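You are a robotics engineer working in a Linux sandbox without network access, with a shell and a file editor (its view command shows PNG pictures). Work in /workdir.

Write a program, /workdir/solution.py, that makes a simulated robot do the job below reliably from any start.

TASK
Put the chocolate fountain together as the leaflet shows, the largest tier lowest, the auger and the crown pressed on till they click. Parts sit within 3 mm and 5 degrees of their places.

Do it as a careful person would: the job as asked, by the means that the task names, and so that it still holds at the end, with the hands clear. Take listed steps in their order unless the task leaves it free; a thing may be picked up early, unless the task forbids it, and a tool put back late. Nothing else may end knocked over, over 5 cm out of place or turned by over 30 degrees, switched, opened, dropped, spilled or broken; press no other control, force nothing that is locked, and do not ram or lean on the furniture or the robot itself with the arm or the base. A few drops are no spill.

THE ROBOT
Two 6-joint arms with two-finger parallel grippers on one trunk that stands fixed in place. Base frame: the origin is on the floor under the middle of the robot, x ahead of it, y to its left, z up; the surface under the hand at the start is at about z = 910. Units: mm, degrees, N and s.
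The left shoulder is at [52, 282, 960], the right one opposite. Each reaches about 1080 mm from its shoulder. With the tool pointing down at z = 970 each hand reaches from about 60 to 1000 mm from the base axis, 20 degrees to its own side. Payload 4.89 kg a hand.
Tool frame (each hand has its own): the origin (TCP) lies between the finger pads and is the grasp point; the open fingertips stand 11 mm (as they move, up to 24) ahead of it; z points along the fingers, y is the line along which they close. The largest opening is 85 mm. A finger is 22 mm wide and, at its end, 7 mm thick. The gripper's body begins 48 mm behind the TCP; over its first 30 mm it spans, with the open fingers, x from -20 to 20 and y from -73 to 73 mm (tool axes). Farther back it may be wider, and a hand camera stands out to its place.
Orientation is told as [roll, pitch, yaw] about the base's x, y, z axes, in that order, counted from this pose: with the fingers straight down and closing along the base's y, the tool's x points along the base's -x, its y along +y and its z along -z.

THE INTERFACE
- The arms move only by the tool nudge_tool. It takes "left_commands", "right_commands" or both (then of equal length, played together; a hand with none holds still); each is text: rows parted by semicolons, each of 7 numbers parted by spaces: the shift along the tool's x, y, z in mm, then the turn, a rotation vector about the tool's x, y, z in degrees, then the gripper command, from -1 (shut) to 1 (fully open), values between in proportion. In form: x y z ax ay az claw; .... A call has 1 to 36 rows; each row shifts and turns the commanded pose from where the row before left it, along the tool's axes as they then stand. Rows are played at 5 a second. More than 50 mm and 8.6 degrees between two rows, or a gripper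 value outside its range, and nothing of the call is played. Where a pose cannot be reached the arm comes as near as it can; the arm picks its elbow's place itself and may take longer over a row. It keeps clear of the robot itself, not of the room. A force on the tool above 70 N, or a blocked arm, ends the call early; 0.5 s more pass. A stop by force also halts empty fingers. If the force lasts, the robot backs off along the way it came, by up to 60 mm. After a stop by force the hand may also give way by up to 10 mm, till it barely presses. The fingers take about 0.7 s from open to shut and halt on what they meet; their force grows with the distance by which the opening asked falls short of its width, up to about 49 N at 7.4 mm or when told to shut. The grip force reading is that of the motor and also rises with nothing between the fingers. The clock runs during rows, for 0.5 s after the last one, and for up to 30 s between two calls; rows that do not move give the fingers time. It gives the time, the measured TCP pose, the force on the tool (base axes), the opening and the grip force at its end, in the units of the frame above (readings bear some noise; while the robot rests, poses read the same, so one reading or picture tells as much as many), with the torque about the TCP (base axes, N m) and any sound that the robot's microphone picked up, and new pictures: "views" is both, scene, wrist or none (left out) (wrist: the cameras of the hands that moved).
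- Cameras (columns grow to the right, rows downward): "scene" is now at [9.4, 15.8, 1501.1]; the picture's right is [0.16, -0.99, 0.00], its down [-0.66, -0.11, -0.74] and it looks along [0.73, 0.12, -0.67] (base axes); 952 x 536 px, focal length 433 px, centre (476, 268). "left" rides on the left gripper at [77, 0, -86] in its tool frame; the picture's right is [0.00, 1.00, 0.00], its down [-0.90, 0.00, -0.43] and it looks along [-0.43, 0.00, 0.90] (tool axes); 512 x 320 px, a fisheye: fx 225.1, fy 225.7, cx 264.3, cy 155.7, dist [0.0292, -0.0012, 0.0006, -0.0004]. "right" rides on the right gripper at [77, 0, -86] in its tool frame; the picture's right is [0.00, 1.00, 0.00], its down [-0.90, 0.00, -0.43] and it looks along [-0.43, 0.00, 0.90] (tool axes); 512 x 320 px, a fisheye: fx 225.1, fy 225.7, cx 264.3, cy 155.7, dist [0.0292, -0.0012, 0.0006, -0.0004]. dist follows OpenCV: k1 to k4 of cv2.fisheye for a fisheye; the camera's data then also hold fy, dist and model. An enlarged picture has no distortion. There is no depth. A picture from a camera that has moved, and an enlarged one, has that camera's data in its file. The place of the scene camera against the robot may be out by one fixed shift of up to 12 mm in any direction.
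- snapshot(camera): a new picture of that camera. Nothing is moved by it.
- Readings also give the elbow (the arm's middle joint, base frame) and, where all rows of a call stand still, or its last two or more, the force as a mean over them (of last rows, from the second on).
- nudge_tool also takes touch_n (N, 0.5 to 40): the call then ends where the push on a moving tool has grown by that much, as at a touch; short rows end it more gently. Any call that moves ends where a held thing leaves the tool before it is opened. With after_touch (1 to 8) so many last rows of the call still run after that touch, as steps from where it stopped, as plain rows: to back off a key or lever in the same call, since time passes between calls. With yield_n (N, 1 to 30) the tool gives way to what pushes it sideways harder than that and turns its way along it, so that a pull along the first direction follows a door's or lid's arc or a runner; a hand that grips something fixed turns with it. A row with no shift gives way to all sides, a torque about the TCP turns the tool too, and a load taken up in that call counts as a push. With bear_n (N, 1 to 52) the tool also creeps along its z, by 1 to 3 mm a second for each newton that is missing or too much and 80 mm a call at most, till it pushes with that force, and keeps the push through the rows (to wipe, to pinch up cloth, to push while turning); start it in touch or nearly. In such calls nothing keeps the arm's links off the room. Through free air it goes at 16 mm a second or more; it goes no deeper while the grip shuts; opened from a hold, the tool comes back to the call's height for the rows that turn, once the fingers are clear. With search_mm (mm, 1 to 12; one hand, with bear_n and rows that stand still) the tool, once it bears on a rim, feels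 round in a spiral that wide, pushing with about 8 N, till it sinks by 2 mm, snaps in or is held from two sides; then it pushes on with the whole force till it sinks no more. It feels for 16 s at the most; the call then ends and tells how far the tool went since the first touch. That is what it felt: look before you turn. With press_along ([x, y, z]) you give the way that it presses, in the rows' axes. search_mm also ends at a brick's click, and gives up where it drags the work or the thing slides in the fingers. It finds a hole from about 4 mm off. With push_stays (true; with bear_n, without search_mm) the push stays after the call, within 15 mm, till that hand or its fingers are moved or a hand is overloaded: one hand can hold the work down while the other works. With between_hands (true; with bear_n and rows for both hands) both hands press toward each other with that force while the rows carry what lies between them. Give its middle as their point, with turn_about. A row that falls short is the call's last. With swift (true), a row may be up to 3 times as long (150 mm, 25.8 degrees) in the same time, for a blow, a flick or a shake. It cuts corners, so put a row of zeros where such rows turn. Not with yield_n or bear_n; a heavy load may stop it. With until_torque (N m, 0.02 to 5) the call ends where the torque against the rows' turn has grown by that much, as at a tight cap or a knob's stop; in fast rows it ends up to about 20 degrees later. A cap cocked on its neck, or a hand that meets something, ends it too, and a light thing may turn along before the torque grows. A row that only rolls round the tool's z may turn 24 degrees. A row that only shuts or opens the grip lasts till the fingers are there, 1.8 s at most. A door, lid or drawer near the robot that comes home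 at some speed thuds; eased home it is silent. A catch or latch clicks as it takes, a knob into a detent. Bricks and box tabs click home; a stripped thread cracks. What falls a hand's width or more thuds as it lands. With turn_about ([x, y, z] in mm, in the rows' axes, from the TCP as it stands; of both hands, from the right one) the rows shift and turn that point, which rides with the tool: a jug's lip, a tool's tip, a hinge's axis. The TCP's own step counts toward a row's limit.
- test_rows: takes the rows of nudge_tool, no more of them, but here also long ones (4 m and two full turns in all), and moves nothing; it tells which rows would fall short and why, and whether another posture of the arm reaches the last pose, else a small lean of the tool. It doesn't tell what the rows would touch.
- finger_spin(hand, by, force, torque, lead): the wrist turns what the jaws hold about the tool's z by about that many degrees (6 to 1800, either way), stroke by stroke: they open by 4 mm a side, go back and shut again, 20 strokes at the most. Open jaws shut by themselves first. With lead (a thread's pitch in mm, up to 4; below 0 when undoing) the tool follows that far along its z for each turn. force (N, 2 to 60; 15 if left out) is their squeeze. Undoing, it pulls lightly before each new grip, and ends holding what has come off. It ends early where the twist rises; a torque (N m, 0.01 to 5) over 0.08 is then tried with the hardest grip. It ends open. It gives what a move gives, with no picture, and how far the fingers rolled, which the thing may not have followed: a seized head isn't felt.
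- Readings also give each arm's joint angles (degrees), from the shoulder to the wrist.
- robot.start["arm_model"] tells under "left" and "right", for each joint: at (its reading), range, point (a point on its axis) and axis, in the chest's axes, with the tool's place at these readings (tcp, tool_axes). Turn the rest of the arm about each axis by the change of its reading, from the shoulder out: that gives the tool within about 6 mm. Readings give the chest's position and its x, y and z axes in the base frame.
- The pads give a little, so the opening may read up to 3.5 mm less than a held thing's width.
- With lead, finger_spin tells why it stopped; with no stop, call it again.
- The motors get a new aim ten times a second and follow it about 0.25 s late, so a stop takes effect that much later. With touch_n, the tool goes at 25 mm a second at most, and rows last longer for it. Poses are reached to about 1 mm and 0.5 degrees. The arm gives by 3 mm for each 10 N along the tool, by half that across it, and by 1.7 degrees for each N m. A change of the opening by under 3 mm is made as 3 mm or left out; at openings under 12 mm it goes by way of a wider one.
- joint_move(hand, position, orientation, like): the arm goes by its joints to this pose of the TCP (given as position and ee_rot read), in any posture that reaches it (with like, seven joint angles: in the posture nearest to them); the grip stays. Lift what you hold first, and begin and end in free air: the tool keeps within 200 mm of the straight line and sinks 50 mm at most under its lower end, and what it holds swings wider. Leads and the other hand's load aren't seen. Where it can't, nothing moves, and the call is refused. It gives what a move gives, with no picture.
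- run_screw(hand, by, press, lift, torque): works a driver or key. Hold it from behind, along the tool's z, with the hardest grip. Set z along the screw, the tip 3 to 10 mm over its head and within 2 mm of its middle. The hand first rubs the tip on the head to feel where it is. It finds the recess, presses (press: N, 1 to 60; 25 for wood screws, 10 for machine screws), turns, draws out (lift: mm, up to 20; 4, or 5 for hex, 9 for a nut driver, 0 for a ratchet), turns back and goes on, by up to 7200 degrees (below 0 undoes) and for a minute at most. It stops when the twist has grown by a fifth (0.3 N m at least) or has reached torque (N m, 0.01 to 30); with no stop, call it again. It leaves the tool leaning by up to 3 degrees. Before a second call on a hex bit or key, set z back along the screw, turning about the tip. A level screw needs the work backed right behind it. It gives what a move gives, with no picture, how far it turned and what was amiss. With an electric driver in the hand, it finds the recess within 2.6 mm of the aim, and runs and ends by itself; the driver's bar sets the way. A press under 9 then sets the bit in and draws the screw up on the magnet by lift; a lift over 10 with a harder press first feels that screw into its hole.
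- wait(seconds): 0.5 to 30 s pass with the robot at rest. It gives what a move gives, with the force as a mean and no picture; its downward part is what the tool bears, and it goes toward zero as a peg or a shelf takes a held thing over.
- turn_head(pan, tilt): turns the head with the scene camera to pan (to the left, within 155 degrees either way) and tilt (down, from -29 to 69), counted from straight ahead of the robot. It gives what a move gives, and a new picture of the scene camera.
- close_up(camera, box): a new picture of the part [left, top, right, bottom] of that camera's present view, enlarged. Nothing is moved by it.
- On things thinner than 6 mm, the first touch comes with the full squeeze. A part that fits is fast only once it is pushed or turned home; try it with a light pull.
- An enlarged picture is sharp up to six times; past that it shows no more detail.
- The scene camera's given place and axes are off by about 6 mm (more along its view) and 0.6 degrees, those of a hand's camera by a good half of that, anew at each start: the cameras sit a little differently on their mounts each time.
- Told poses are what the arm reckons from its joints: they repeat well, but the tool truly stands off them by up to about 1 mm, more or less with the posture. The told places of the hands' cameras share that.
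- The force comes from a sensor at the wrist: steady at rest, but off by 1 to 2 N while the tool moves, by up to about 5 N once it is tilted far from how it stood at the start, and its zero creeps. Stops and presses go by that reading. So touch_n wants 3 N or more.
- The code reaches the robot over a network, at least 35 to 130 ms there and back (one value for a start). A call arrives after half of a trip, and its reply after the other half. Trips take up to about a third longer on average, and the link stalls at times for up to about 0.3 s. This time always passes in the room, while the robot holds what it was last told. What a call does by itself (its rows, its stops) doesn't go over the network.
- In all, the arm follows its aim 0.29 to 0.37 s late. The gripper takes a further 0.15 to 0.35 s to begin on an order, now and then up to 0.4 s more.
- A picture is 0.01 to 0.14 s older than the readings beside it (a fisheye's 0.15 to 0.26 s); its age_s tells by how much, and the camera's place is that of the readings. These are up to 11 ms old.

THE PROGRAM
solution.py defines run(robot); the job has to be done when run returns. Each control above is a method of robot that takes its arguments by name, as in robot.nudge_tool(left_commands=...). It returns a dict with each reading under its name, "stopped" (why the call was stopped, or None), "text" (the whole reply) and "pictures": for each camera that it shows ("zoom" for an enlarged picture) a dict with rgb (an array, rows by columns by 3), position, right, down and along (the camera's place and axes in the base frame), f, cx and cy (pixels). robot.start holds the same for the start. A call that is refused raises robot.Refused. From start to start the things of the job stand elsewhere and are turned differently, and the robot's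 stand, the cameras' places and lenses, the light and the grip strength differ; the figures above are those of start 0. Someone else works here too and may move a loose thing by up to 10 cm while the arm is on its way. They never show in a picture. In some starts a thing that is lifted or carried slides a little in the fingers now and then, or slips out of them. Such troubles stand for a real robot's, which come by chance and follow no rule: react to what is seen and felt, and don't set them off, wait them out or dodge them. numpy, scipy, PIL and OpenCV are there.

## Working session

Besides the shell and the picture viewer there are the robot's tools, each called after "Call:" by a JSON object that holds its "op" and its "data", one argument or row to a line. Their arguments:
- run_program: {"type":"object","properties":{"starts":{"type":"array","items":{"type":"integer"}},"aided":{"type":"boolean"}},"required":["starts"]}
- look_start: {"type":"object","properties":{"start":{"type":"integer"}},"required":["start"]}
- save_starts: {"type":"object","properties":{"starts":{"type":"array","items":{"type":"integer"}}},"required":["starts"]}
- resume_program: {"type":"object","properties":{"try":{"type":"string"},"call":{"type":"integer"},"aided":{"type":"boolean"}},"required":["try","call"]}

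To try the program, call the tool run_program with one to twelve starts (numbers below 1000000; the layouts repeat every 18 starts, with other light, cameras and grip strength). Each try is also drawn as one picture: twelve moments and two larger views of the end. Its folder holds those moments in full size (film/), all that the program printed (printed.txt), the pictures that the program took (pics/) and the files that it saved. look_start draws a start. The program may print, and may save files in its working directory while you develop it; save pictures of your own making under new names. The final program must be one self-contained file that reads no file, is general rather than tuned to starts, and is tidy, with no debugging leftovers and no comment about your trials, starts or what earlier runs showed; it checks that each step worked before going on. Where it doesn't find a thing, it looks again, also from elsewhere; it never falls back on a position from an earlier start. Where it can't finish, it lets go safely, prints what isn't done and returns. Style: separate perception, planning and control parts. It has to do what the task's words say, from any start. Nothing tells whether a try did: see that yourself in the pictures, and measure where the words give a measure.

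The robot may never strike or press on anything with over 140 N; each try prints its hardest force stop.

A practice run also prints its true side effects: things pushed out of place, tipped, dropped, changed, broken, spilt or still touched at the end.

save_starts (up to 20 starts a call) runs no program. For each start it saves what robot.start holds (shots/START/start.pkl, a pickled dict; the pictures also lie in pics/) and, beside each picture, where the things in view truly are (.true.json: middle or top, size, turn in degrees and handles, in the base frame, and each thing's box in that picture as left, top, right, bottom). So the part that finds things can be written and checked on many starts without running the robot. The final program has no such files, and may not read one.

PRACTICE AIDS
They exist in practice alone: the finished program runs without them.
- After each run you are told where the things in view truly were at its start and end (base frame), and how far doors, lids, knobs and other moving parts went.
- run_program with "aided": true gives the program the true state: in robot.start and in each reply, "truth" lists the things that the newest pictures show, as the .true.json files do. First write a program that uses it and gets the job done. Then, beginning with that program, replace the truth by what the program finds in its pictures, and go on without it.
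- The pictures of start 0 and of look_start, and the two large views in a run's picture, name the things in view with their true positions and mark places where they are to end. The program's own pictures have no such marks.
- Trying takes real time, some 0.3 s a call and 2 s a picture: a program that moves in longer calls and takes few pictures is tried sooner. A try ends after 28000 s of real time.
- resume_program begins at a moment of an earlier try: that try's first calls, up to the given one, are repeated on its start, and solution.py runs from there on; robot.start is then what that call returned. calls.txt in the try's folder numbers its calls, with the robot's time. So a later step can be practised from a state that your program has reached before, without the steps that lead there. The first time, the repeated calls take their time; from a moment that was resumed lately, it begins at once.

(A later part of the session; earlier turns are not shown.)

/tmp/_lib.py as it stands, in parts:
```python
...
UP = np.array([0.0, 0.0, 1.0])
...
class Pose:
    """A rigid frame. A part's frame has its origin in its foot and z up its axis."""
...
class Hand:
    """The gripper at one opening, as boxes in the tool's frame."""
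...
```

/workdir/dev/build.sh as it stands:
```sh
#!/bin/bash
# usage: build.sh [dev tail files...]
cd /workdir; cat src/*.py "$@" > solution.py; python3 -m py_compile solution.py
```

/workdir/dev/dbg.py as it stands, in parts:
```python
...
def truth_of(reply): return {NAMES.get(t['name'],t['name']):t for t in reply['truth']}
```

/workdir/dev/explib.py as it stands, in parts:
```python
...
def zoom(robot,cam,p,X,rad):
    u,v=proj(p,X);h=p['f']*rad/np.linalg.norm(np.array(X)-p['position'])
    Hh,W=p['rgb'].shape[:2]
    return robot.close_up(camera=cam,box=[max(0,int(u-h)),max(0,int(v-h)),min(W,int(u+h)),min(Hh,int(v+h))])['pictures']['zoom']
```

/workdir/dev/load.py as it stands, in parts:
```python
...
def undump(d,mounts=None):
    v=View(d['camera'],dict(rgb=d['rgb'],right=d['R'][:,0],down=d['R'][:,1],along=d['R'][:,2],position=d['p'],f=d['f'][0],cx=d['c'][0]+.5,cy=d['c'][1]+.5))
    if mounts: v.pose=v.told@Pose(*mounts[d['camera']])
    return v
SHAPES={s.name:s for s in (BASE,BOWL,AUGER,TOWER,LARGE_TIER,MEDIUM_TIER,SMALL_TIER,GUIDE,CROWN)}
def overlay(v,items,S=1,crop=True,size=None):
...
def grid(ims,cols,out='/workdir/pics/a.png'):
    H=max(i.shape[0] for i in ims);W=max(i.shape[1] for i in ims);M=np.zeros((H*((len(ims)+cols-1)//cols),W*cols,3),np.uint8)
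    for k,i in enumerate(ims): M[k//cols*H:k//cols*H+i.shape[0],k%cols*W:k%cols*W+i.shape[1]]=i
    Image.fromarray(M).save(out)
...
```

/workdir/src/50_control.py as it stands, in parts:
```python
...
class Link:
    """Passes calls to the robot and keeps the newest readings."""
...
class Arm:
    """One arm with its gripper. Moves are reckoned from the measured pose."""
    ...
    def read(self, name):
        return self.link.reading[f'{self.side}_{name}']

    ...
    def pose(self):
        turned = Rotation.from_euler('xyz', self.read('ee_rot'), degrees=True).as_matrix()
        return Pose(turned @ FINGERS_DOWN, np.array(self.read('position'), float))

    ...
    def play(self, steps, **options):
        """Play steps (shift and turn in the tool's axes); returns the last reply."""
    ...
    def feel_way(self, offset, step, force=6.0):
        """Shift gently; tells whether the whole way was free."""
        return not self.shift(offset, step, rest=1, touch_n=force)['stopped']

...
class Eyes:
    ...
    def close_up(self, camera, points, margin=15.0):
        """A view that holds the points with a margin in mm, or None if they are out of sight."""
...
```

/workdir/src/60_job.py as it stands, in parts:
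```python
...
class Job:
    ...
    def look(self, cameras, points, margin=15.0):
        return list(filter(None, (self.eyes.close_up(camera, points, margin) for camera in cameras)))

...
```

```bash
cd /workdir; head -c 9000 runs/011_start4/printed.txt | cut -c1-900 | sed 's/stopped in row \([0-9]*\) (right hand): the force on the tool changed.*/TOUCH \1/' | head -75
```

```text
base [ 590.19 -269.71  910.79] 0.63
bowl [575.81 -53.53 919.62] 0.54
auger [652.32 200.14 919.54] 0.4
tower [650.32 109.95 919.27] 0.43
large tier [502.13 115.95 919.26] 0.42
medium tier [536.13 261.34 919.18] 0.29
small tier [536.58 430.94 919.4 ] 0.38
guide [663.51 264.05 919.3 ] 0.74
crown [665.6  381.38 919.26] 0.48
[31] == bowl
[35] #1 confirm bowl [575.7  -53.88 919.74] d [-0.11 -0.36  0.12] tilt 0.15 m 0.59 [0.63 0.55]
[40] gripped 24.00 45.20 [ 0.4  0.6 -0.1] [ 0.38  0.16 -0.13]
[41] lifted 24.00 [ 0.  -0.3 -2.7]
[47] #2 mate base [ 591.04 -270.06  909.88] d [ 0.84 -0.34 -0.9 ] tilt 0.06 m 0.68 [0.7  0.67 0.  ]
[47] #3 held bowl [ 591.55 -270.32 1024.68] d [ 0.6  -0.76 -0.26] tilt 0.25 m 0.51 [0.65 0.51 0.34]
[48] corrected [-0.51  0.26 -4.68] 0.25 left [0.59 0.16 0.12] 0.25
[49] lower 78 True [-0.34 -0.62 78.09] [ 0.1  0.4 -2. ] None
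[50] lower 66 False [-0.04  0.28 70.39] [-0.2  0.6 -2.1] TOUCH 10
[55] #4 seat bowl [ 590.62 -269.44  980.83] d [-0.38  0.33  0.44] tilt 0.10 m 0.45 [0.62 0.14 0.6 ]
[55] seat [-0.41  0.62 70.83]
[55] == auger
[60] #5 confirm auger [652.69 200.09 919.08] d [ 0.37 -0.04 -0.47] tilt 0.17 m 0.41 [0.36 0.45]
[65] gripped 22.40 44.80 [0.2 0.2 0. ] [ 0.29 -0.35  0.39]
[66] lifted 22.40 [ 0.2  0.5 -0.9]
[72] #6 mate bowl [ 590.52 -269.47  980.63] d [-0.52  0.59  0.63] tilt 0.00 m 0.50 [0.56 0.54 0.42]
[72] #7 held auger [ 589.35 -271.4  1024.29] d [ 0.09 -1.65 -1.88] tilt 0.50 m 0.55 [0.51 0.55 0.58]
[73] corrected [ 1.17  1.94 -4.29] 0.50 left [0.05 0.49 0.44] 0.09
[74] lower 84 False [-0.85 -0.29 90.46] [2.1 0.4 1.2] TOUCH 13
[75] pressed [ 3.74 -0.38 89.04] [ 1.5 -0.9 47.4] clock: 145.6
left_position: [591.0, -78.2, 1201.0]
left_ee_rot: [0.2, -52.8, -89.7]
left_force: [-1.7, 1.0, -1.9]
left_mean force: [-1.97, 1.09, -1.53]
left_moment: [-0.29, -0.15, 0.22]
left_width: 85.1
left_grasp_force: 0.1
left_joint angles: [17.3, 16.0, 0.0, 82.7, 120.7, 40.7, -62.0]
left_elbow: [170.0, 378.9, 1368.9]
right_position: [586.3, -268.8, 1148.3]
right_ee_rot: [-0.1, -21.3, -0.5]
right_force: [1.5, -0.9, 47.4]
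right_mean force: [1.26, -0.5, 38.54]
right_moment: [-0.1, 0.09, -0.05]
right_width: 21.6
right_grasp_force: 44.7
right_joint angles: [2.3, -5.0, 0.0, 101.8, 118.0, 91.1, 2.7]
right_elbow: [23.0, -414.0, 1382.8]
right joints allow a turn about the tool's z of: [170.0, -170.0]
chest position: [-0.8, 0.4, 960.0]
chest axes: [[1.0, 0.0, 0.0009], [0.0, 1.0, -0.0004], [-0.0009, 0.0004, 1.0]]
head pan, tilt: [0.0, 42.0]
heard: snap ['stopped', 'text', 'clock', 'left_position', 'left_ee_rot', 'left_force', 'left_mean force', 'left_moment', 'left_width', 'left_grasp_force', 'left_joint angles', 'left_elbow', 'right_position', 'right_ee_rot', 'right_force', 'right_mean force', 'right_moment', 'right_width', 'right_grasp_force', 'right_joint angles', 'right_elbow', "right joints allow a turn about the tool's z of", 'chest position', 'chest axes', 'head pan, tilt', 'heard', 'truth', 'pictures']
[80] #8 seat auger [ 589.9  -269.56  998.9 ] d [-4.36  0.29 -0.14] tilt 0.39 m 0.37 [0.36 0.23 0.55]
[80] seat [-0.62 -0.1  88.9 ]
[80] == tower
[85] #9 confirm tower [651.07 109.87 919.18] d [ 0.75 -0.08 -0.1 ] tilt 0.12 m 0.42 [0.43 0.41]
[90] gripped 30.40 44.30 [1.  0.6 0.4] [ 0.18 -0.22  0.15]
[91] lifted 30.40 [ 0.9  0.7 -1.8]
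[97] #10 mate auger [ 591.14 -269.46  997.24] d [ 0.62  0.01 -0.76] tilt 0.00 m 0.57 [0.51 0.62 0.59]
[97] #11 held tower [ 590.67 -270.37 1184.76] d [-0.79 -0.02 -0.1 ] tilt 0.60 m 0.49 [0.48 0.5  0.5 ]
[98] corrected [ 0.46  0.91 -2.76] 0.60 left [-0.13 -0.2   0.22] 0.11
[99] lower 240 True [  0.83  -0.11 239.58] [ 1.6  0.4 -1.4] None
[101] lower 92 True [ 0.13 -0.11 92.98] [ 1.3  0.9 -1.2] None
[102] lower 70 False [-0.07 -0.31 73.99] [1.6 0.7 0.9] TOUCH 17
[107] #12 seat tower [ 591.36 -270.94  984.41] d [ 0.29 -1.17  0.42] tilt 0.20 m 0.37 [0.47 0.32 0.33]
[107] seat [ 0.22 -1.48 74.41]
[107] == large tier
[112] #13 confirm large tier [502.6  115.53 919.28] d [ 0.47 -0.42  0.02] tilt 0.28 m 0.52 [0.58 0.43]
[117] gripped 46.40 44.10 [ 0.3 -0.2  0.4] [-0.63 -0.46  0.08]
[118] lifted 46.40 [ 0.8  0.5 -1.3]
[124] #14 mate tower [ 589.84 -270.2   984.86] d [-1.3  -0.74  0.86] tilt 0.00 m 0.48 [0.53 0.34 0.54]
[124] #15 held large tier [ 589.55 -271.07 1186.94] d [-1.42 -0.33  0.88] tilt 0.24 m 0.50 [0.6  0.69 0.32]
[125] corrected [ 0.29  0.88 -4.94] 0.24 left [ 0.39 -0.22  0.36] 0.24
[126] lower 240 True [ -0.69   0.02 240.54] [ 2.7  1.4 -0.3] None
[127] lower 148 True [  0.01   0.32 148.64] [ 2.5  1.1 -0.6] None
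```

View /workdir/runs/011_start4/film.png

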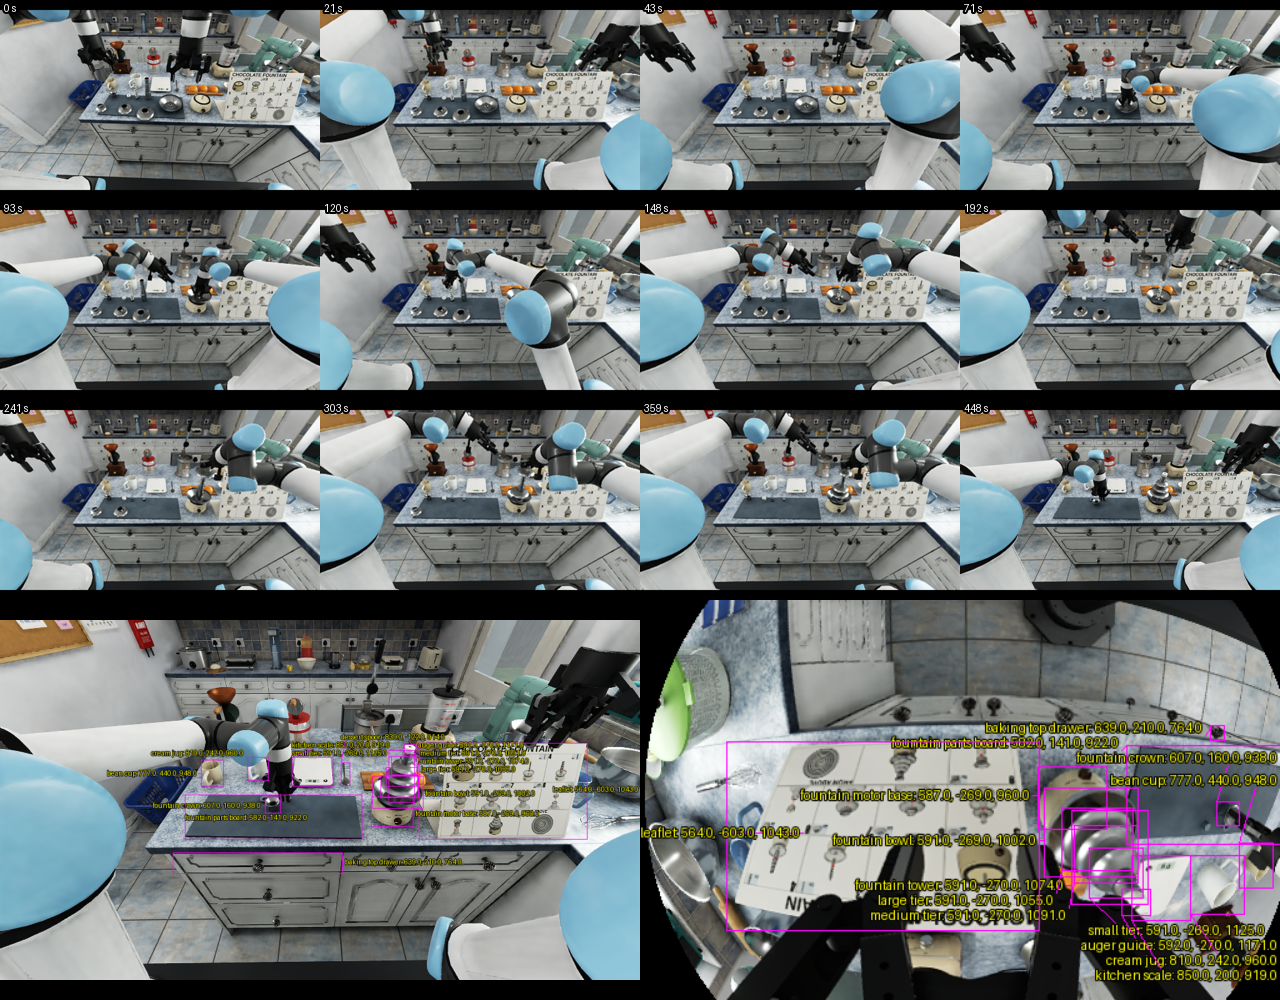

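```bash
cd /workdir; cat > dev/shownote.py <<'E'
exec(open('/workdir/dev/load.py').read())
def load_note(run,k):
    N=pickle.load(open(glob.glob(f'/workdir/runs/{run}*/note{k:03d}.pkl')[0],'rb'))
    N['views']=[undump(v) for v in N['views']];N['fit']=Pose(*N['fit']);N['guess']=Pose(*N['guess']);N['part']=SHAPES[N['part']]
    N['parts']={SHAPES[n]:Pose(*p) for n,p in N['parts'].items()};N['hands']=[(Hand(w),Pose(R,p)) for w,R,p in N['hands']]
    return N
if __name__=='__main__':
    ims=[];plain='-p' in sys.argv;full='-f' in sys.argv
    for k in [int(a) for a in sys.argv[2:] if a[0]!='-']:
        N=load_note(sys.argv[1],k)
        for v in N['views']:
            if plain:
                h=v.rgb.shape[0];x=(v.rgb.shape[1]-h)//2;ims.append(cv2.resize(v.rgb[:,x:x+h],(420,420),interpolation=cv2.INTER_AREA))
            elif full:
                im=overlay(v,[(N['part'],N['fit'])],crop=False);h=v.rgb.shape[0];x=(v.rgb.shape[1]-h)//2;ims.append(cv2.resize(im[:,x:x+h],(420,420),interpolation=cv2.INTER_AREA))
            else: ims.append(overlay(v,[(N['part'],N['fit'])],S=2,size=420))
    grid(ims,3)
E
python3 dev/shownote.py 011_start4 29 30 31 -p; sed -n '/heard/,$p' runs/011_start4/printed.txt | grep "lower\|seat " | cut -c1-100 | tail -22
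```

```text
[99] lower 240 True [  0.83  -0.11 239.58] [ 1.6  0.4 -1.4] None
[101] lower 92 True [ 0.13 -0.11 92.98] [ 1.3  0.9 -1.2] None
[102] lower 70 False [-0.07 -0.31 73.99] [1.6 0.7 0.9] stopped in row 17 (right hand): the force on 
[107] #12 seat tower [ 591.36 -270.94  984.41] d [ 0.29 -1.17  0.42] tilt 0.20 m 0.37 [0.47 0.32 0.3
[107] seat [ 0.22 -1.48 74.41]
[126] lower 240 True [ -0.69   0.02 240.54] [ 2.7  1.4 -0.3] None
[127] lower 148 True [  0.01   0.32 148.64] [ 2.5  1.1 -0.6] None
[128] lower 126 False [ -0.32   0.19 134.56] [3.  1.5 1.3] stopped in row 14 (right hand): the force
[133] #16 seat large tier [ 590.86 -270.44 1040.06] d [ 1.34 -0.43 -4.5 ] tilt 0.27 m 0.36 [0.57 0.1
[133] seat [  1.02  -0.24 130.06]
[152] lower 240 True [ -0.59  -0.87 239.9 ] [ 2.6  1.2 -0.3] None
[153] lower 183 False [ -0.79   0.33 199.4 ] [2.4 1.6 0.4] stopped in row 14 (right hand): the force
[158] #20 seat medium tier [ 591.21 -267.25 1111.05] d [0.73 3.25 1.65] tilt 1.64 m 0.10 [0.13 0.07 
[158] seat [ -0.06   3.58 201.05]
[181] lower 240 True [  0.34  -0.44 240.78] [2.  1.3 0.6] None
[182] lower 218 True [ -0.36   0.36 218.48] [2.3 1.7 0.3] None
[183] lower 196 False [  0.54   0.26 199.78] [2.8 1.1 1.5] stopped in row 16 (right hand): the force
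[188] #26 seat small tier [ 591.12 -270.04 1110.2 ] d [-0.62  0.41  0.42] tilt 0.46 m 0.37 [0.5  0.1
[188] seat [ -0.08   0.67 200.2 ]
[207] lower 243 False [  0.22   0.05 251.5 ] [ 0.9  0.8 -0.9] stopped in row 14 (right hand): the fo
[212] #30 seat guide [ 590.47 -270.38 1163.15] d [-1.06 -0.49  1.65] tilt 0.97 m 0.53 [0.65 0.14 0.8
[212] seat [ -0.84  -0.44 253.15]
```

View /workdir/pics/a.png

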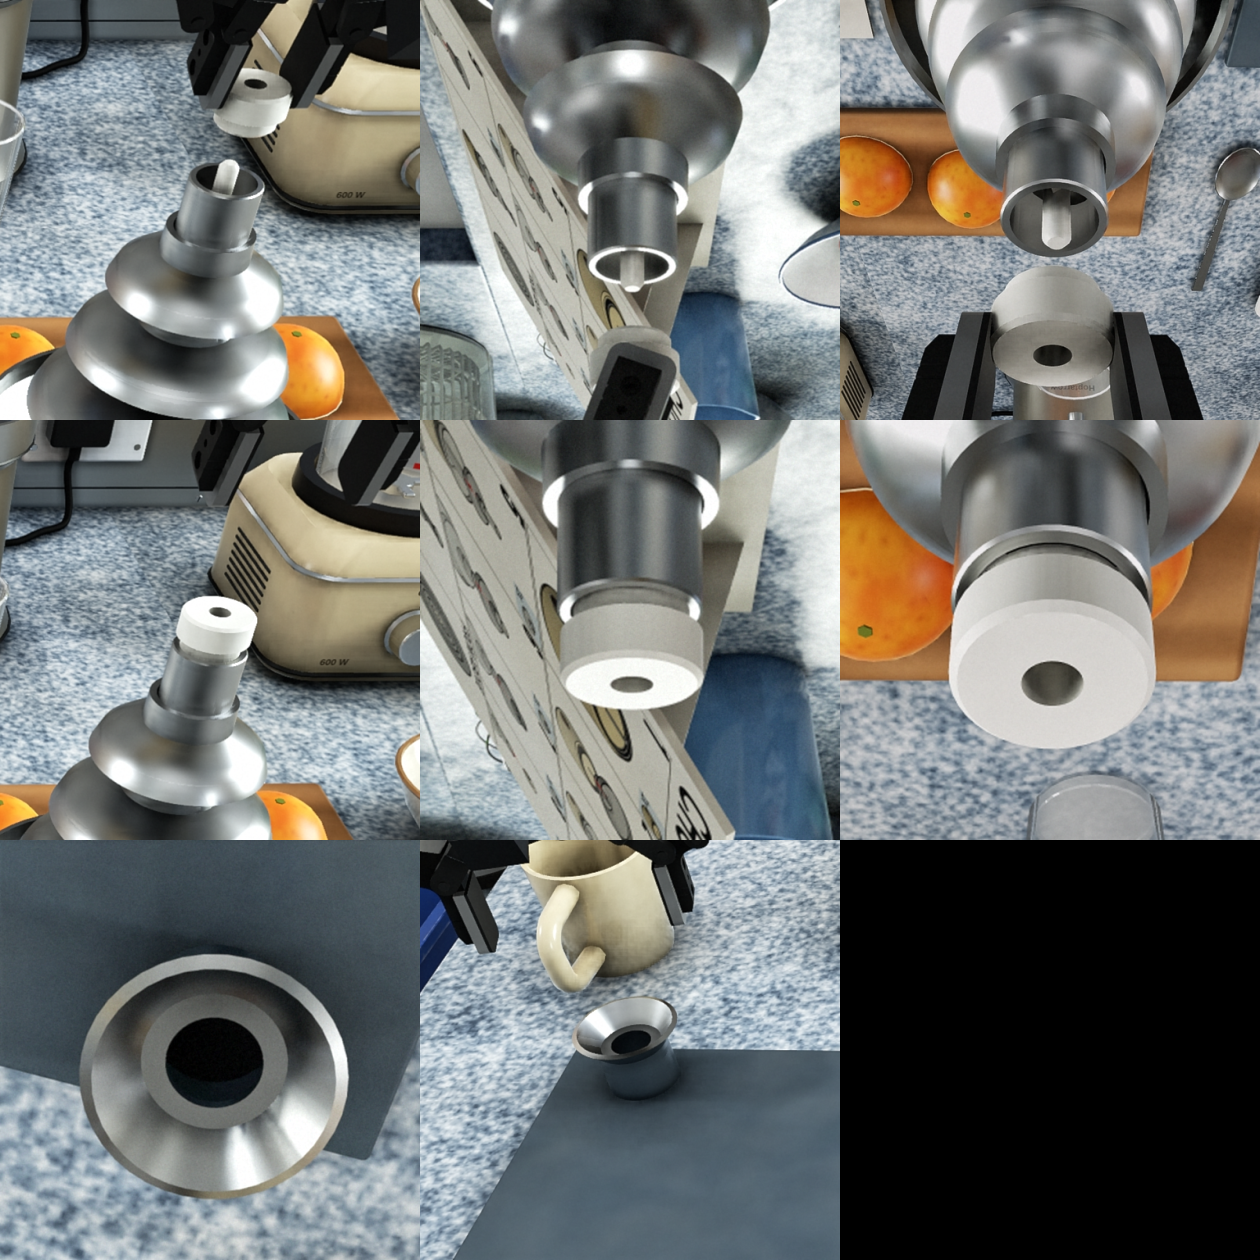

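```bash
cd /workdir; cat > dev/tail_x.py <<'E'

def run(robot):
    link=Link(robot);arm=Arm(link,'right');arm.claw=-1
    down=list(map(float,arm.pose.R.T@-UP));p0=arm.pose.p
    def show(tag,r): print(tag,'d',arm.pose.p-p0,'F',arm.force,'M',arm.read('moment'),'rot',arm.read('ee_rot'),'w',arm.width,'t',r['clock'],r['stopped'],r.get('heard'),[l for l in r['text'].split('\n') if ':' not in l or 'search' in l or 'felt' in l])
    show('start',robot.start)
    robot.close_up(camera='left',box=[190,110,340,260])
    for f in (4,8,14,22,32):
        show(f'bear {f}',arm.play([[0]*6]*8,bear_n=f,press_along=down))
    robot.close_up(camera='left',box=[190,110,340,260])
E
dev/build.sh dev/dbg.py dev/tail_x.py; ls runs/011_start4 | head -5
```

```text
calls.txt
film
film.png
note001.pkl
note002.pkl
```

Call:
{"op": "resume_program", "data": {
  "try": "011_start4",
  "call": 207,
  "aided": true
}}

```text
start 4: the program ran to its end; ended at 430 s after 7 calls; force stops 0; side effects: cf guide is still touched; picture: runs/012_start4/film.png
truly, at the start (base frame, mm): fountain motor base middle [587.0, -269.0, 960.0], turned -90.0 degrees; fountain bowl middle [577.0, -54.0, 941.0], turned -91.0 degrees; fountain tower middle [651.0, 110.0, 1009.0], turned -91.0 degrees; large tier middle [503.0, 115.0, 934.0], turned -78.0 degrees; medium tier middle [537.0, 261.0, 934.0], turned -91.0 degrees; small tier middle [537.0, 430.0, 934.0], turned -42.0 degrees; auger guide middle [664.0, 263.0, 928.0], turned 94.0 degrees; auger middle [653.0, 200.0, 1006.0], turned -91.0 degrees; fountain crown middle [666.0, 380.0, 938.0], turned -72.0 degrees; fountain parts board middle [582.0, 141.0, 922.0], turned -91.0 degrees; cream jug middle [810.0, 242.0, 960.0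], turned 150.0 degrees
truly, at the end (base frame, mm): fountain motor base middle [587.0, -269.0, 960.0], turned -90.0 degrees; fountain bowl middle [591.0, -269.0, 1002.0], turned -121.0 degrees; fountain tower middle [591.0, -270.0, 1074.0], turned -121.0 degrees; large tier middle [591.0, -270.0, 1055.0], turned -124.0 degrees; medium tier middle [591.0, -270.0, 1091.0], turned -140.0 degrees; small tier middle [591.0, -269.0, 1125.0], turned -102.0 degrees; auger guide middle [591.0, -270.0, 1166.0], turned 49.0 degrees; auger middle [591.0, -269.0, 1085.0], turned -165.0 degrees; fountain crown middle [666.0, 380.0, 938.0], turned -72.0 degrees; orange half middle [770.0, -254.0, 940.0], turned 90.0 degrees; orange half middle [782.0, -337.0, 940.0], turned 90.0 degrees; serving board middle [780.0, -337.0, 916.0], turned 90.0 degrees; orange half middle [770.0, -420.0, 940.0], turned 90.0 degrees; leaflet middle [564.0, -603.0, 1043.0], turned -90.0 degrees; kitchen scale tare button middle [764.0, -35.0, 929.0], slid to -0.0 (shut 0.0, open 2.0); dessert spoon middle [839.0, -122.0, 914.0], turned 178.0 degrees
truly, parts that move: baking top drawer slides from 0 (shut) to 355 (open) mm: 0 at the start, 0 to 0 on the way, 0 at the end; mill crank turns from 0 (shut) to 360 (open) degrees: 0 at the start, 0 to 0 on the way, 0 at the end; mixing left drawer slides from 0 (shut) to 355 (open) mm: 0 at the start, 0 to 0 on the way, 0 at the end; baking second drawer slides from 0 (shut) to 355 (open) mm: 0 at the start, 0 to 0 on the way, 0 at the end; kitchen scale tare button slides from 0 (shut) to 2 (open) mm: -0 at the start, -0 to -0 on the way, -0 at the end
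start d [0. 0. 0.] F [ 0.9  0.8 -0.9] M [-0.09, 0.18, 0.0] rot [-0.2, -19.9, 0.1] w 28.8 t 418.1 stopped in row 14 (right hand): the force on the tool changed by as much as was asked; the commanded pose now lies on the row's line, as far along as the tool got None []
bear 4 d [-0.2  0.1  0. ] F [1.  0.4 4.4] M [-0.06, 0.15, 0.01] rot [-0.2, -20.1, 0.1] w 28.8 t 420.7 None None []
bear 8 d [-0.3  0.2 -0.7] F [1.4 0.6 7.3] M [-0.1, 0.16, 0.0] rot [-0.2, -20.2, 0.1] w 28.8 t 423.1 None None []
bear 14 d [-0.4  0.1 -1.9] F [-0.1  0.2 12.1] M [-0.07, 0.17, 0.01] rot [-0.2, -20.2, 0.1] w 28.8 t 425.5 None None []
bear 22 d [-0.2  0.3 -4.1] F [-0.9  0.4 20.4] M [-0.14, 0.11, -0.01] rot [-0.2, -20.6, 0.1] w 28.8 t 427.9 None None []
bear 32 d [-0.8  0.3 -7.4] F [ 2.1  0.3 30.2] M [-0.23, 0.03, 0.19] rot [0.0, -21.4, 0.1] w 28.8 t 430.3 None None []
```

Call:
{"op": "resume_program", "data": {
  "try": "011_start4",
  "call": 128,
  "aided": true
}}

```text
start 4: the program ran to its end; ended at 274 s after 7 calls; force stops 0; side effects: cf large is still touched; picture: runs/013_start4/film.png
truly, at the start (base frame, mm): fountain motor base middle [587.0, -269.0, 960.0], turned -90.0 degrees; fountain bowl middle [577.0, -54.0, 941.0], turned -91.0 degrees; fountain tower middle [651.0, 110.0, 1009.0], turned -91.0 degrees; large tier middle [503.0, 115.0, 934.0], turned -78.0 degrees; medium tier middle [537.0, 261.0, 934.0], turned -91.0 degrees; small tier middle [537.0, 430.0, 934.0], turned -42.0 degrees; auger guide middle [664.0, 263.0, 928.0], turned 94.0 degrees; auger middle [653.0, 200.0, 1006.0], turned -91.0 degrees; fountain crown middle [666.0, 380.0, 938.0], turned -72.0 degrees; fountain parts board middle [582.0, 141.0, 922.0], turned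 -91.0 degrees; cream jug middle [810.0, 242.0, 960.0], turned 150.0 degrees
truly, at the end (base frame, mm): fountain motor base middle [587.0, -269.0, 960.0], turned -90.0 degrees; fountain bowl middle [591.0, -269.0, 1002.0], turned -121.0 degrees; fountain tower middle [591.0, -270.0, 1074.0], turned -121.0 degrees; large tier middle [591.0, -270.0, 1055.0], turned -124.0 degrees; medium tier middle [537.0, 261.0, 934.0], turned -91.0 degrees; small tier middle [537.0, 430.0, 934.0], turned -42.0 degrees; auger guide middle [664.0, 263.0, 928.0], turned 94.0 degrees; auger middle [591.0, -269.0, 1085.0], turned -165.0 degrees; fountain crown middle [666.0, 380.0, 938.0], turned -72.0 degrees; orange half middle [770.0, -254.0, 940.0], turned 90.0 degrees; orange half middle [782.0, -337.0, 940.0], turned 90.0 degrees; serving board middle [780.0, -337.0, 916.0], turned 90.0 degrees; orange half middle [770.0, -420.0, 940.0], turned 90.0 degrees; mixing left drawer middle [642.0, -265.0, 767.0], slid to 0.0 (shut 0.0, open 355.0); kitchen scale tare button middle [764.0, -35.0, 929.0], slid to -0.0 (shut 0.0, open 2.0); dessert spoon middle [839.0, -122.0, 914.0], turned 178.0 degrees
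truly, parts that move: baking top drawer slides from 0 (shut) to 355 (open) mm: 0 at the start, 0 to 0 on the way, 0 at the end; mill crank turns from 0 (shut) to 360 (open) degrees: 0 at the start, 0 to 0 on the way, 0 at the end; mixing left drawer slides from 0 (shut) to 355 (open) mm: 0 at the start, 0 to 0 on the way, 0 at the end; kitchen scale tare button slides from 0 (shut) to 2 (open) mm: -0 at the start, -0 to -0 on the way, -0 at the end
start d [0. 0. 0.] F [3.  1.5 1.3] M [-0.1, 0.23, -0.12] rot [0.2, -48.1, -0.2] w 46.4 t 261.9 stopped in row 14 (right hand): the force on the tool changed by as much as was asked; the commanded pose now lies on the row's line, as far along as the tool got None []
bear 4 d [-0.2  0.  -0.1] F [2.9 1.4 3. ] M [-0.12, 0.14, -0.14] rot [0.1, -48.3, -0.2] w 46.4 t 264.4 None None []
bear 8 d [-0.3  0.1 -0.2] F [3.3 1.3 7. ] M [-0.15, 0.14, -0.13] rot [0.0, -48.5, -0.1] w 46.4 t 266.8 None None []
bear 14 d [-0.4  0.1 -0.3] F [ 3.8  1.2 13.2] M [-0.15, 0.26, -0.13] rot [0.0, -48.6, -0.2] w 46.4 t 269.2 None None []
bear 22 d [-0.4  0.2 -0.3] F [ 4.2  1.1 20.8] M [-0.16, 0.1, -0.13] rot [0.0, -49.2, -0.2] w 46.4 t 271.6 None None []
bear 32 d [-1.1  0.2 -5.2] F [ 1.1  0.5 29.3] M [-0.19, 0.06, -0.08] rot [0.0, -49.5, 0.0] w 46.4 t 274.0 None None []
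```

```bash
cd /workdir; ls runs/013_start4/pics | tail -6; python3 - <<'E'
exec(open('/workdir/dev/load.py').read())
fs=sorted(glob.glob('runs/013_start4/pics/*zoom.png'))[-2:]+sorted(glob.glob('runs/012_start4/pics/*zoom.png'))[-2:]
grid([np.array(Image.open(f).convert('RGB')) for f in fs],2)
E
```

```text
160_zoom.json
160_zoom.png
167_zoom.json
167_zoom.png
```

View /workdir/pics/a.png

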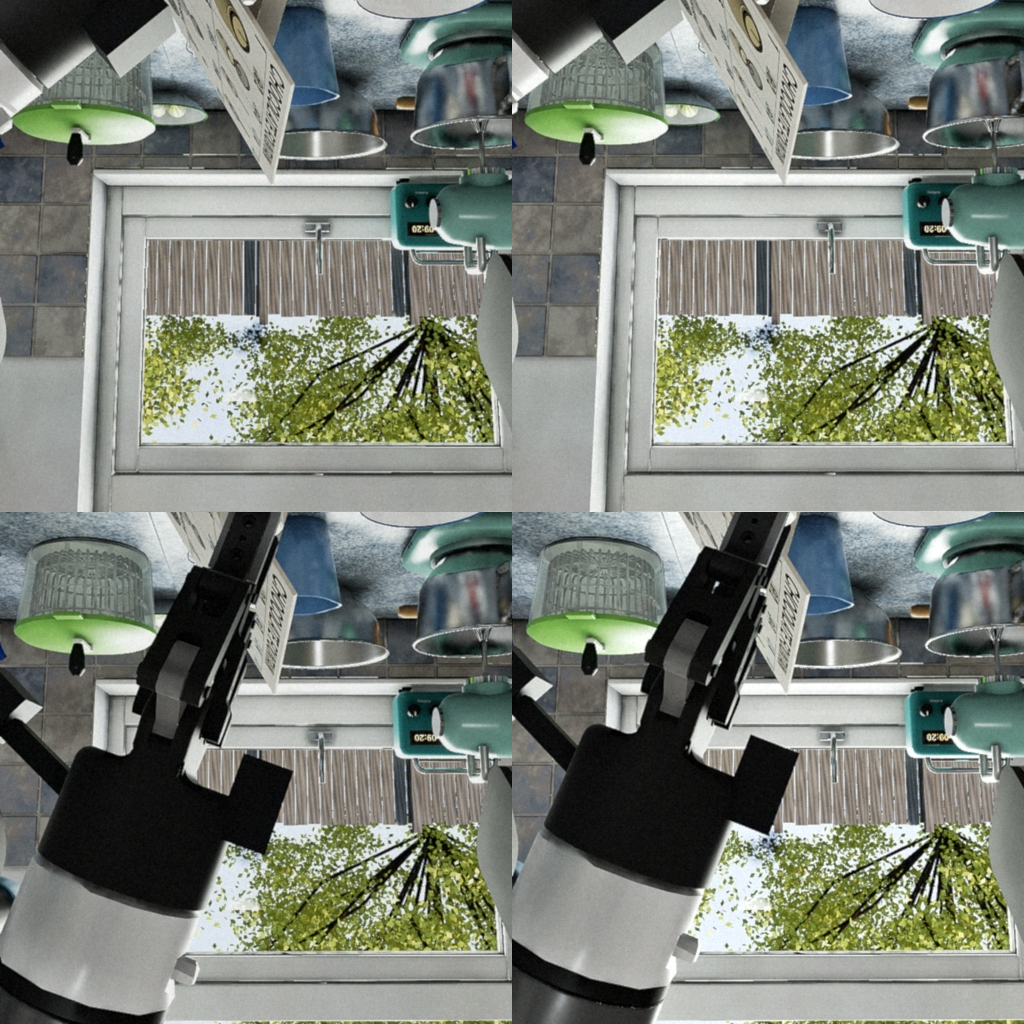

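```bash
cd /workdir; cat >> dev/dbg.py <<'E'
def resumed(robot):
    pics={c:robot.snapshot(camera=c)['pictures'][c] for c in ('scene','left','right')}
    robot.start['pictures']=pics
    job=Job(robot);_JOB[0]=job
    return job
E
cat > dev/tail_x.py <<'E'

def run(robot):
    job=resumed(robot);arm=job.arms['right'];arm.claw=-1
    down=list(map(float,arm.pose.R.T@-UP));p0=arm.pose.p
    def show(tag,r): print(tag,'d',arm.pose.p-p0,'F',arm.force,'M',arm.read('moment'),'rot',arm.read('ee_rot'),'w',arm.width,'t',r['clock'],r['stopped'],r.get('heard'),[l for l in r['text'].split('\n') if ':' not in l or 'search' in l or 'felt' in l])
    show('start',robot.start)
    job.look(('left','right'),p0,60)
    print({n:t['centre'] for n,t in truth_of(robot.snapshot(camera='scene')).items() if n in SHAPES})
E
dev/build.sh dev/dbg.py dev/tail_x.py
```

```text
(no output)
```

Call:
{"op": "resume_program", "data": {
  "try": "011_start4",
  "call": 128,
  "aided": true
}}

```text
start 4: the program ran to its end; ended at 263 s after 6 calls; force stops 0; side effects: cf large is still touched; picture: runs/014_start4/film.png
truly, at the start (base frame, mm): fountain motor base middle [587.0, -269.0, 960.0], turned -90.0 degrees; fountain bowl middle [577.0, -54.0, 941.0], turned -91.0 degrees; fountain tower middle [651.0, 110.0, 1009.0], turned -91.0 degrees; large tier middle [503.0, 115.0, 934.0], turned -78.0 degrees; medium tier middle [537.0, 261.0, 934.0], turned -91.0 degrees; small tier middle [537.0, 430.0, 934.0], turned -42.0 degrees; auger guide middle [664.0, 263.0, 928.0], turned 94.0 degrees; auger middle [653.0, 200.0, 1006.0], turned -91.0 degrees; fountain crown middle [666.0, 380.0, 938.0], turned -72.0 degrees; fountain parts board middle [582.0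, 141.0, 922.0], turned -91.0 degrees; cream jug middle [810.0, 242.0, 960.0], turned 150.0 degrees
truly, at the end (base frame, mm): fountain motor base middle [587.0, -269.0, 960.0], turned -90.0 degrees; fountain bowl middle [591.0, -269.0, 1002.0], turned -121.0 degrees; fountain tower middle [591.0, -270.0, 1074.0], turned -121.0 degrees; large tier middle [591.0, -270.0, 1055.0], turned -124.0 degrees; medium tier middle [537.0, 261.0, 934.0], turned -91.0 degrees; small tier middle [537.0, 430.0, 934.0], turned -42.0 degrees; auger guide middle [664.0, 263.0, 928.0], turned 94.0 degrees; auger middle [591.0, -269.0, 1085.0], turned -165.0 degrees; fountain crown middle [666.0, 380.0, 938.0], turned -72.0 degrees; orange half middle [770.0, -254.0, 940.0], turned 90.0 degrees; orange half middle [782.0, -337.0, 940.0], turned 90.0 degrees; serving board middle [780.0, -337.0, 916.0], turned 90.0 degrees; orange half middle [770.0, -420.0, 940.0], turned 90.0 degrees; mixing left drawer middle [642.0, -265.0, 767.0], slid to 0.0 (shut 0.0, open 355.0); kitchen scale tare button middle [764.0, -35.0, 929.0], slid to -0.0 (shut 0.0, open 2.0); dessert spoon middle [839.0, -122.0, 914.0], turned 178.0 degrees
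truly, parts that move: mixing left drawer slides from 0 (shut) to 355 (open) mm: 0 at the start, 0 to 0 on the way, 0 at the end; kitchen scale tare button slides from 0 (shut) to 2 (open) mm: -0 at the start, -0 to -0 on the way, -0 at the end
start d [0. 0. 0.] F [3.  1.5 1.3] M [-0.1, 0.23, -0.12] rot [0.2, -48.1, -0.2] w 46.4 t 261.9 stopped in row 14 (right hand): the force on the tool changed by as much as was asked; the commanded pose now lies on the row's line, as far along as the tool got None []
{'base': [587.0, -269.0, 960.0], 'bowl': [591.0, -269.0, 1002.0], 'tower': [591.0, -270.0, 1074.0], 'large tier': [591.0, -270.0, 1055.0], 'medium tier': [537.0, 261.0, 934.0], 'small tier': [537.0, 430.0, 934.0], 'guide': [664.0, 263.0, 928.0], 'auger': [591.0, -269.0, 1085.0], 'crown': [666.0, 380.0, 938.0]}
```

```bash
cd /workdir; python3 - <<'E'
exec(open('/workdir/dev/load.py').read())
fs=sorted(glob.glob('runs/014_start4/pics/*zoom.png'))[-2:]
grid([np.array(Image.open(f).convert('RGB')) for f in fs],2)
E
```

```text
(no output)
```

View /workdir/pics/a.png

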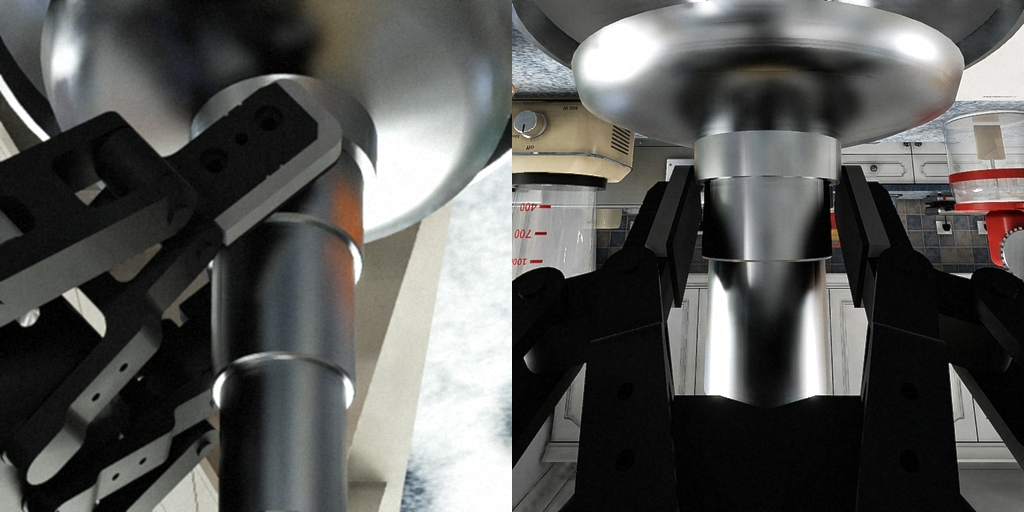

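```bash
cd /workdir; cat > dev/tail_x.py <<'E'

def run(robot):
    job=resumed(robot);arm=job.arms['right'];arm.claw=-1
    down=list(map(float,arm.pose.R.T@-UP));p0=arm.pose.p
    def show(tag,r): print(tag,'d',arm.pose.p-p0,'F',arm.force,'M',arm.read('moment'),'rot',arm.read('ee_rot'),'w',arm.width,'t',r['clock'],r['stopped'],r.get('heard'),[l for l in r['text'].split('\n') if ':' not in l or 'search' in l or 'felt' in l],[k for k in r if k not in robot.start])
    tr=lambda:print({n:(t['centre'],t['tilt']) for n,t in truth_of(robot.snapshot(camera='scene')).items() if n in ('medium tier','tower')})
    show('start',robot.start);tr()
    show('search',arm.play([[0]*6]*2,bear_n=8,search_mm=3,press_along=down));tr()
    show('rest',arm.play([[0]*6]*3));tr()
    print(arm.feel_way(-40*UP,2.0));show('down',job.link.reading);tr()
E
dev/build.sh dev/dbg.py dev/tail_x.py
```

```text
(no output)
```

Call:
{"op": "resume_program", "data": {
  "try": "011_start4",
  "call": 153,
  "aided": true
}}

```text
start 4: the program ran to its end; ended at 330 s after 10 calls; force stops 0; side effects: cf medium is still touched; picture: runs/015_start4/film.png
truly, at the start (base frame, mm): fountain motor base middle [587.0, -269.0, 960.0], turned -90.0 degrees; fountain bowl middle [577.0, -54.0, 941.0], turned -91.0 degrees; fountain tower middle [651.0, 110.0, 1009.0], turned -91.0 degrees; large tier middle [503.0, 115.0, 934.0], turned -78.0 degrees; medium tier middle [537.0, 261.0, 934.0], turned -91.0 degrees; small tier middle [537.0, 430.0, 934.0], turned -42.0 degrees; auger guide middle [664.0, 263.0, 928.0], turned 94.0 degrees; auger middle [653.0, 200.0, 1006.0], turned -91.0 degrees; fountain crown middle [666.0, 380.0, 938.0], turned -72.0 degrees; fountain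 parts board middle [582.0, 141.0, 922.0], turned -91.0 degrees; cream jug middle [810.0, 242.0, 960.0], turned 150.0 degrees
truly, at the end (base frame, mm): fountain motor base middle [587.0, -269.0, 960.0], turned -90.0 degrees; fountain bowl middle [591.0, -269.0, 1002.0], turned -121.0 degrees; fountain tower middle [591.0, -270.0, 1074.0], turned -121.0 degrees; large tier middle [591.0, -270.0, 1055.0], turned -124.0 degrees; medium tier middle [554.0, 71.0, 934.0], turned -111.0 degrees; small tier middle [537.0, 430.0, 934.0], turned -42.0 degrees; auger guide middle [664.0, 263.0, 928.0], turned 94.0 degrees; auger middle [591.0, -269.0, 1085.0], turned -165.0 degrees; fountain crown middle [666.0, 380.0, 938.0], turned -72.0 degrees; fountain parts board middle [582.0, 141.0, 922.0], turned -91.0 degrees; baking top drawer middle [639.0, 210.0, 764.0], slid to 0.0 (shut 0.0, open 355.0); kitchen scale middle [850.0, 20.0, 919.0], turned -90.0 degrees; dessert spoon middle [839.0, -122.0, 914.0], turned 178.0 degrees; cream jug middle [810.0, 242.0, 960.0], turned 150.0 degrees; orange half middle [770.0, -254.0, 940.0], turned 90.0 degrees; mixing left drawer middle [642.0, -265.0, 767.0], slid to 0.0 (shut 0.0, open 355.0)
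truly, parts that move: mixing left drawer slides from 0 (shut) to 355 (open) mm: 0 at the start, 0 to 0 on the way, 0 at the end; kitchen scale tare button slides from 0 (shut) to 2 (open) mm: -0 at the start, -0 to -0 on the way, -0 at the end; baking top drawer slides from 0 (shut) to 355 (open) mm: 0 at the start, 0 to 0 on the way, 0 at the end; baking second drawer slides from 0 (shut) to 355 (open) mm: 0 at the start, 0 to 0 on the way, 0 at the end
start d [0. 0. 0.] F [1.7 0.9 0.4] M [-0.11, 0.18, 0.01] rot [-0.1, -45.3, 25.6] w 0.0 t 309.6 None None [] []
{'tower': ([591.0, -270.0, 1074.0], 0), 'medium tier': ([554.0, 71.0, 934.0], 0)}
search d [ -0.2   0.7 -80. ] F [1.7 0.6 0.4] M [-0.07, 0.18, 0.02] rot [-0.1, -45.3, 25.6] w 0.0 t 322.9 None None [] ['left_mean force', 'right_mean force']
{'tower': ([591.0, -270.0, 1074.0], 0), 'medium tier': ([554.0, 71.0, 934.0], 0)}
rest d [ -0.2   0.7 -80. ] F [1.7 0.6 0.3] M [-0.07, 0.18, 0.02] rot [-0.1, -45.3, 25.6] w 0.0 t 324.5 None None [] ['left_mean force', 'right_mean force']
{'tower': ([591.0, -270.0, 1074.0], 0), 'medium tier': ([554.0, 71.0, 934.0], 0)}
True
down d [   0.3    0.4 -120.3] F [1.7 1.2 0.3] M [-0.13, 0.18, -0.04] rot [-0.1, -45.3, 25.6] w 0.0 t 329.6 None None [] []
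{'tower': ([591.0, -270.0, 1074.0], 0), 'medium tier': ([554.0, 71.0, 934.0], 0)}
```

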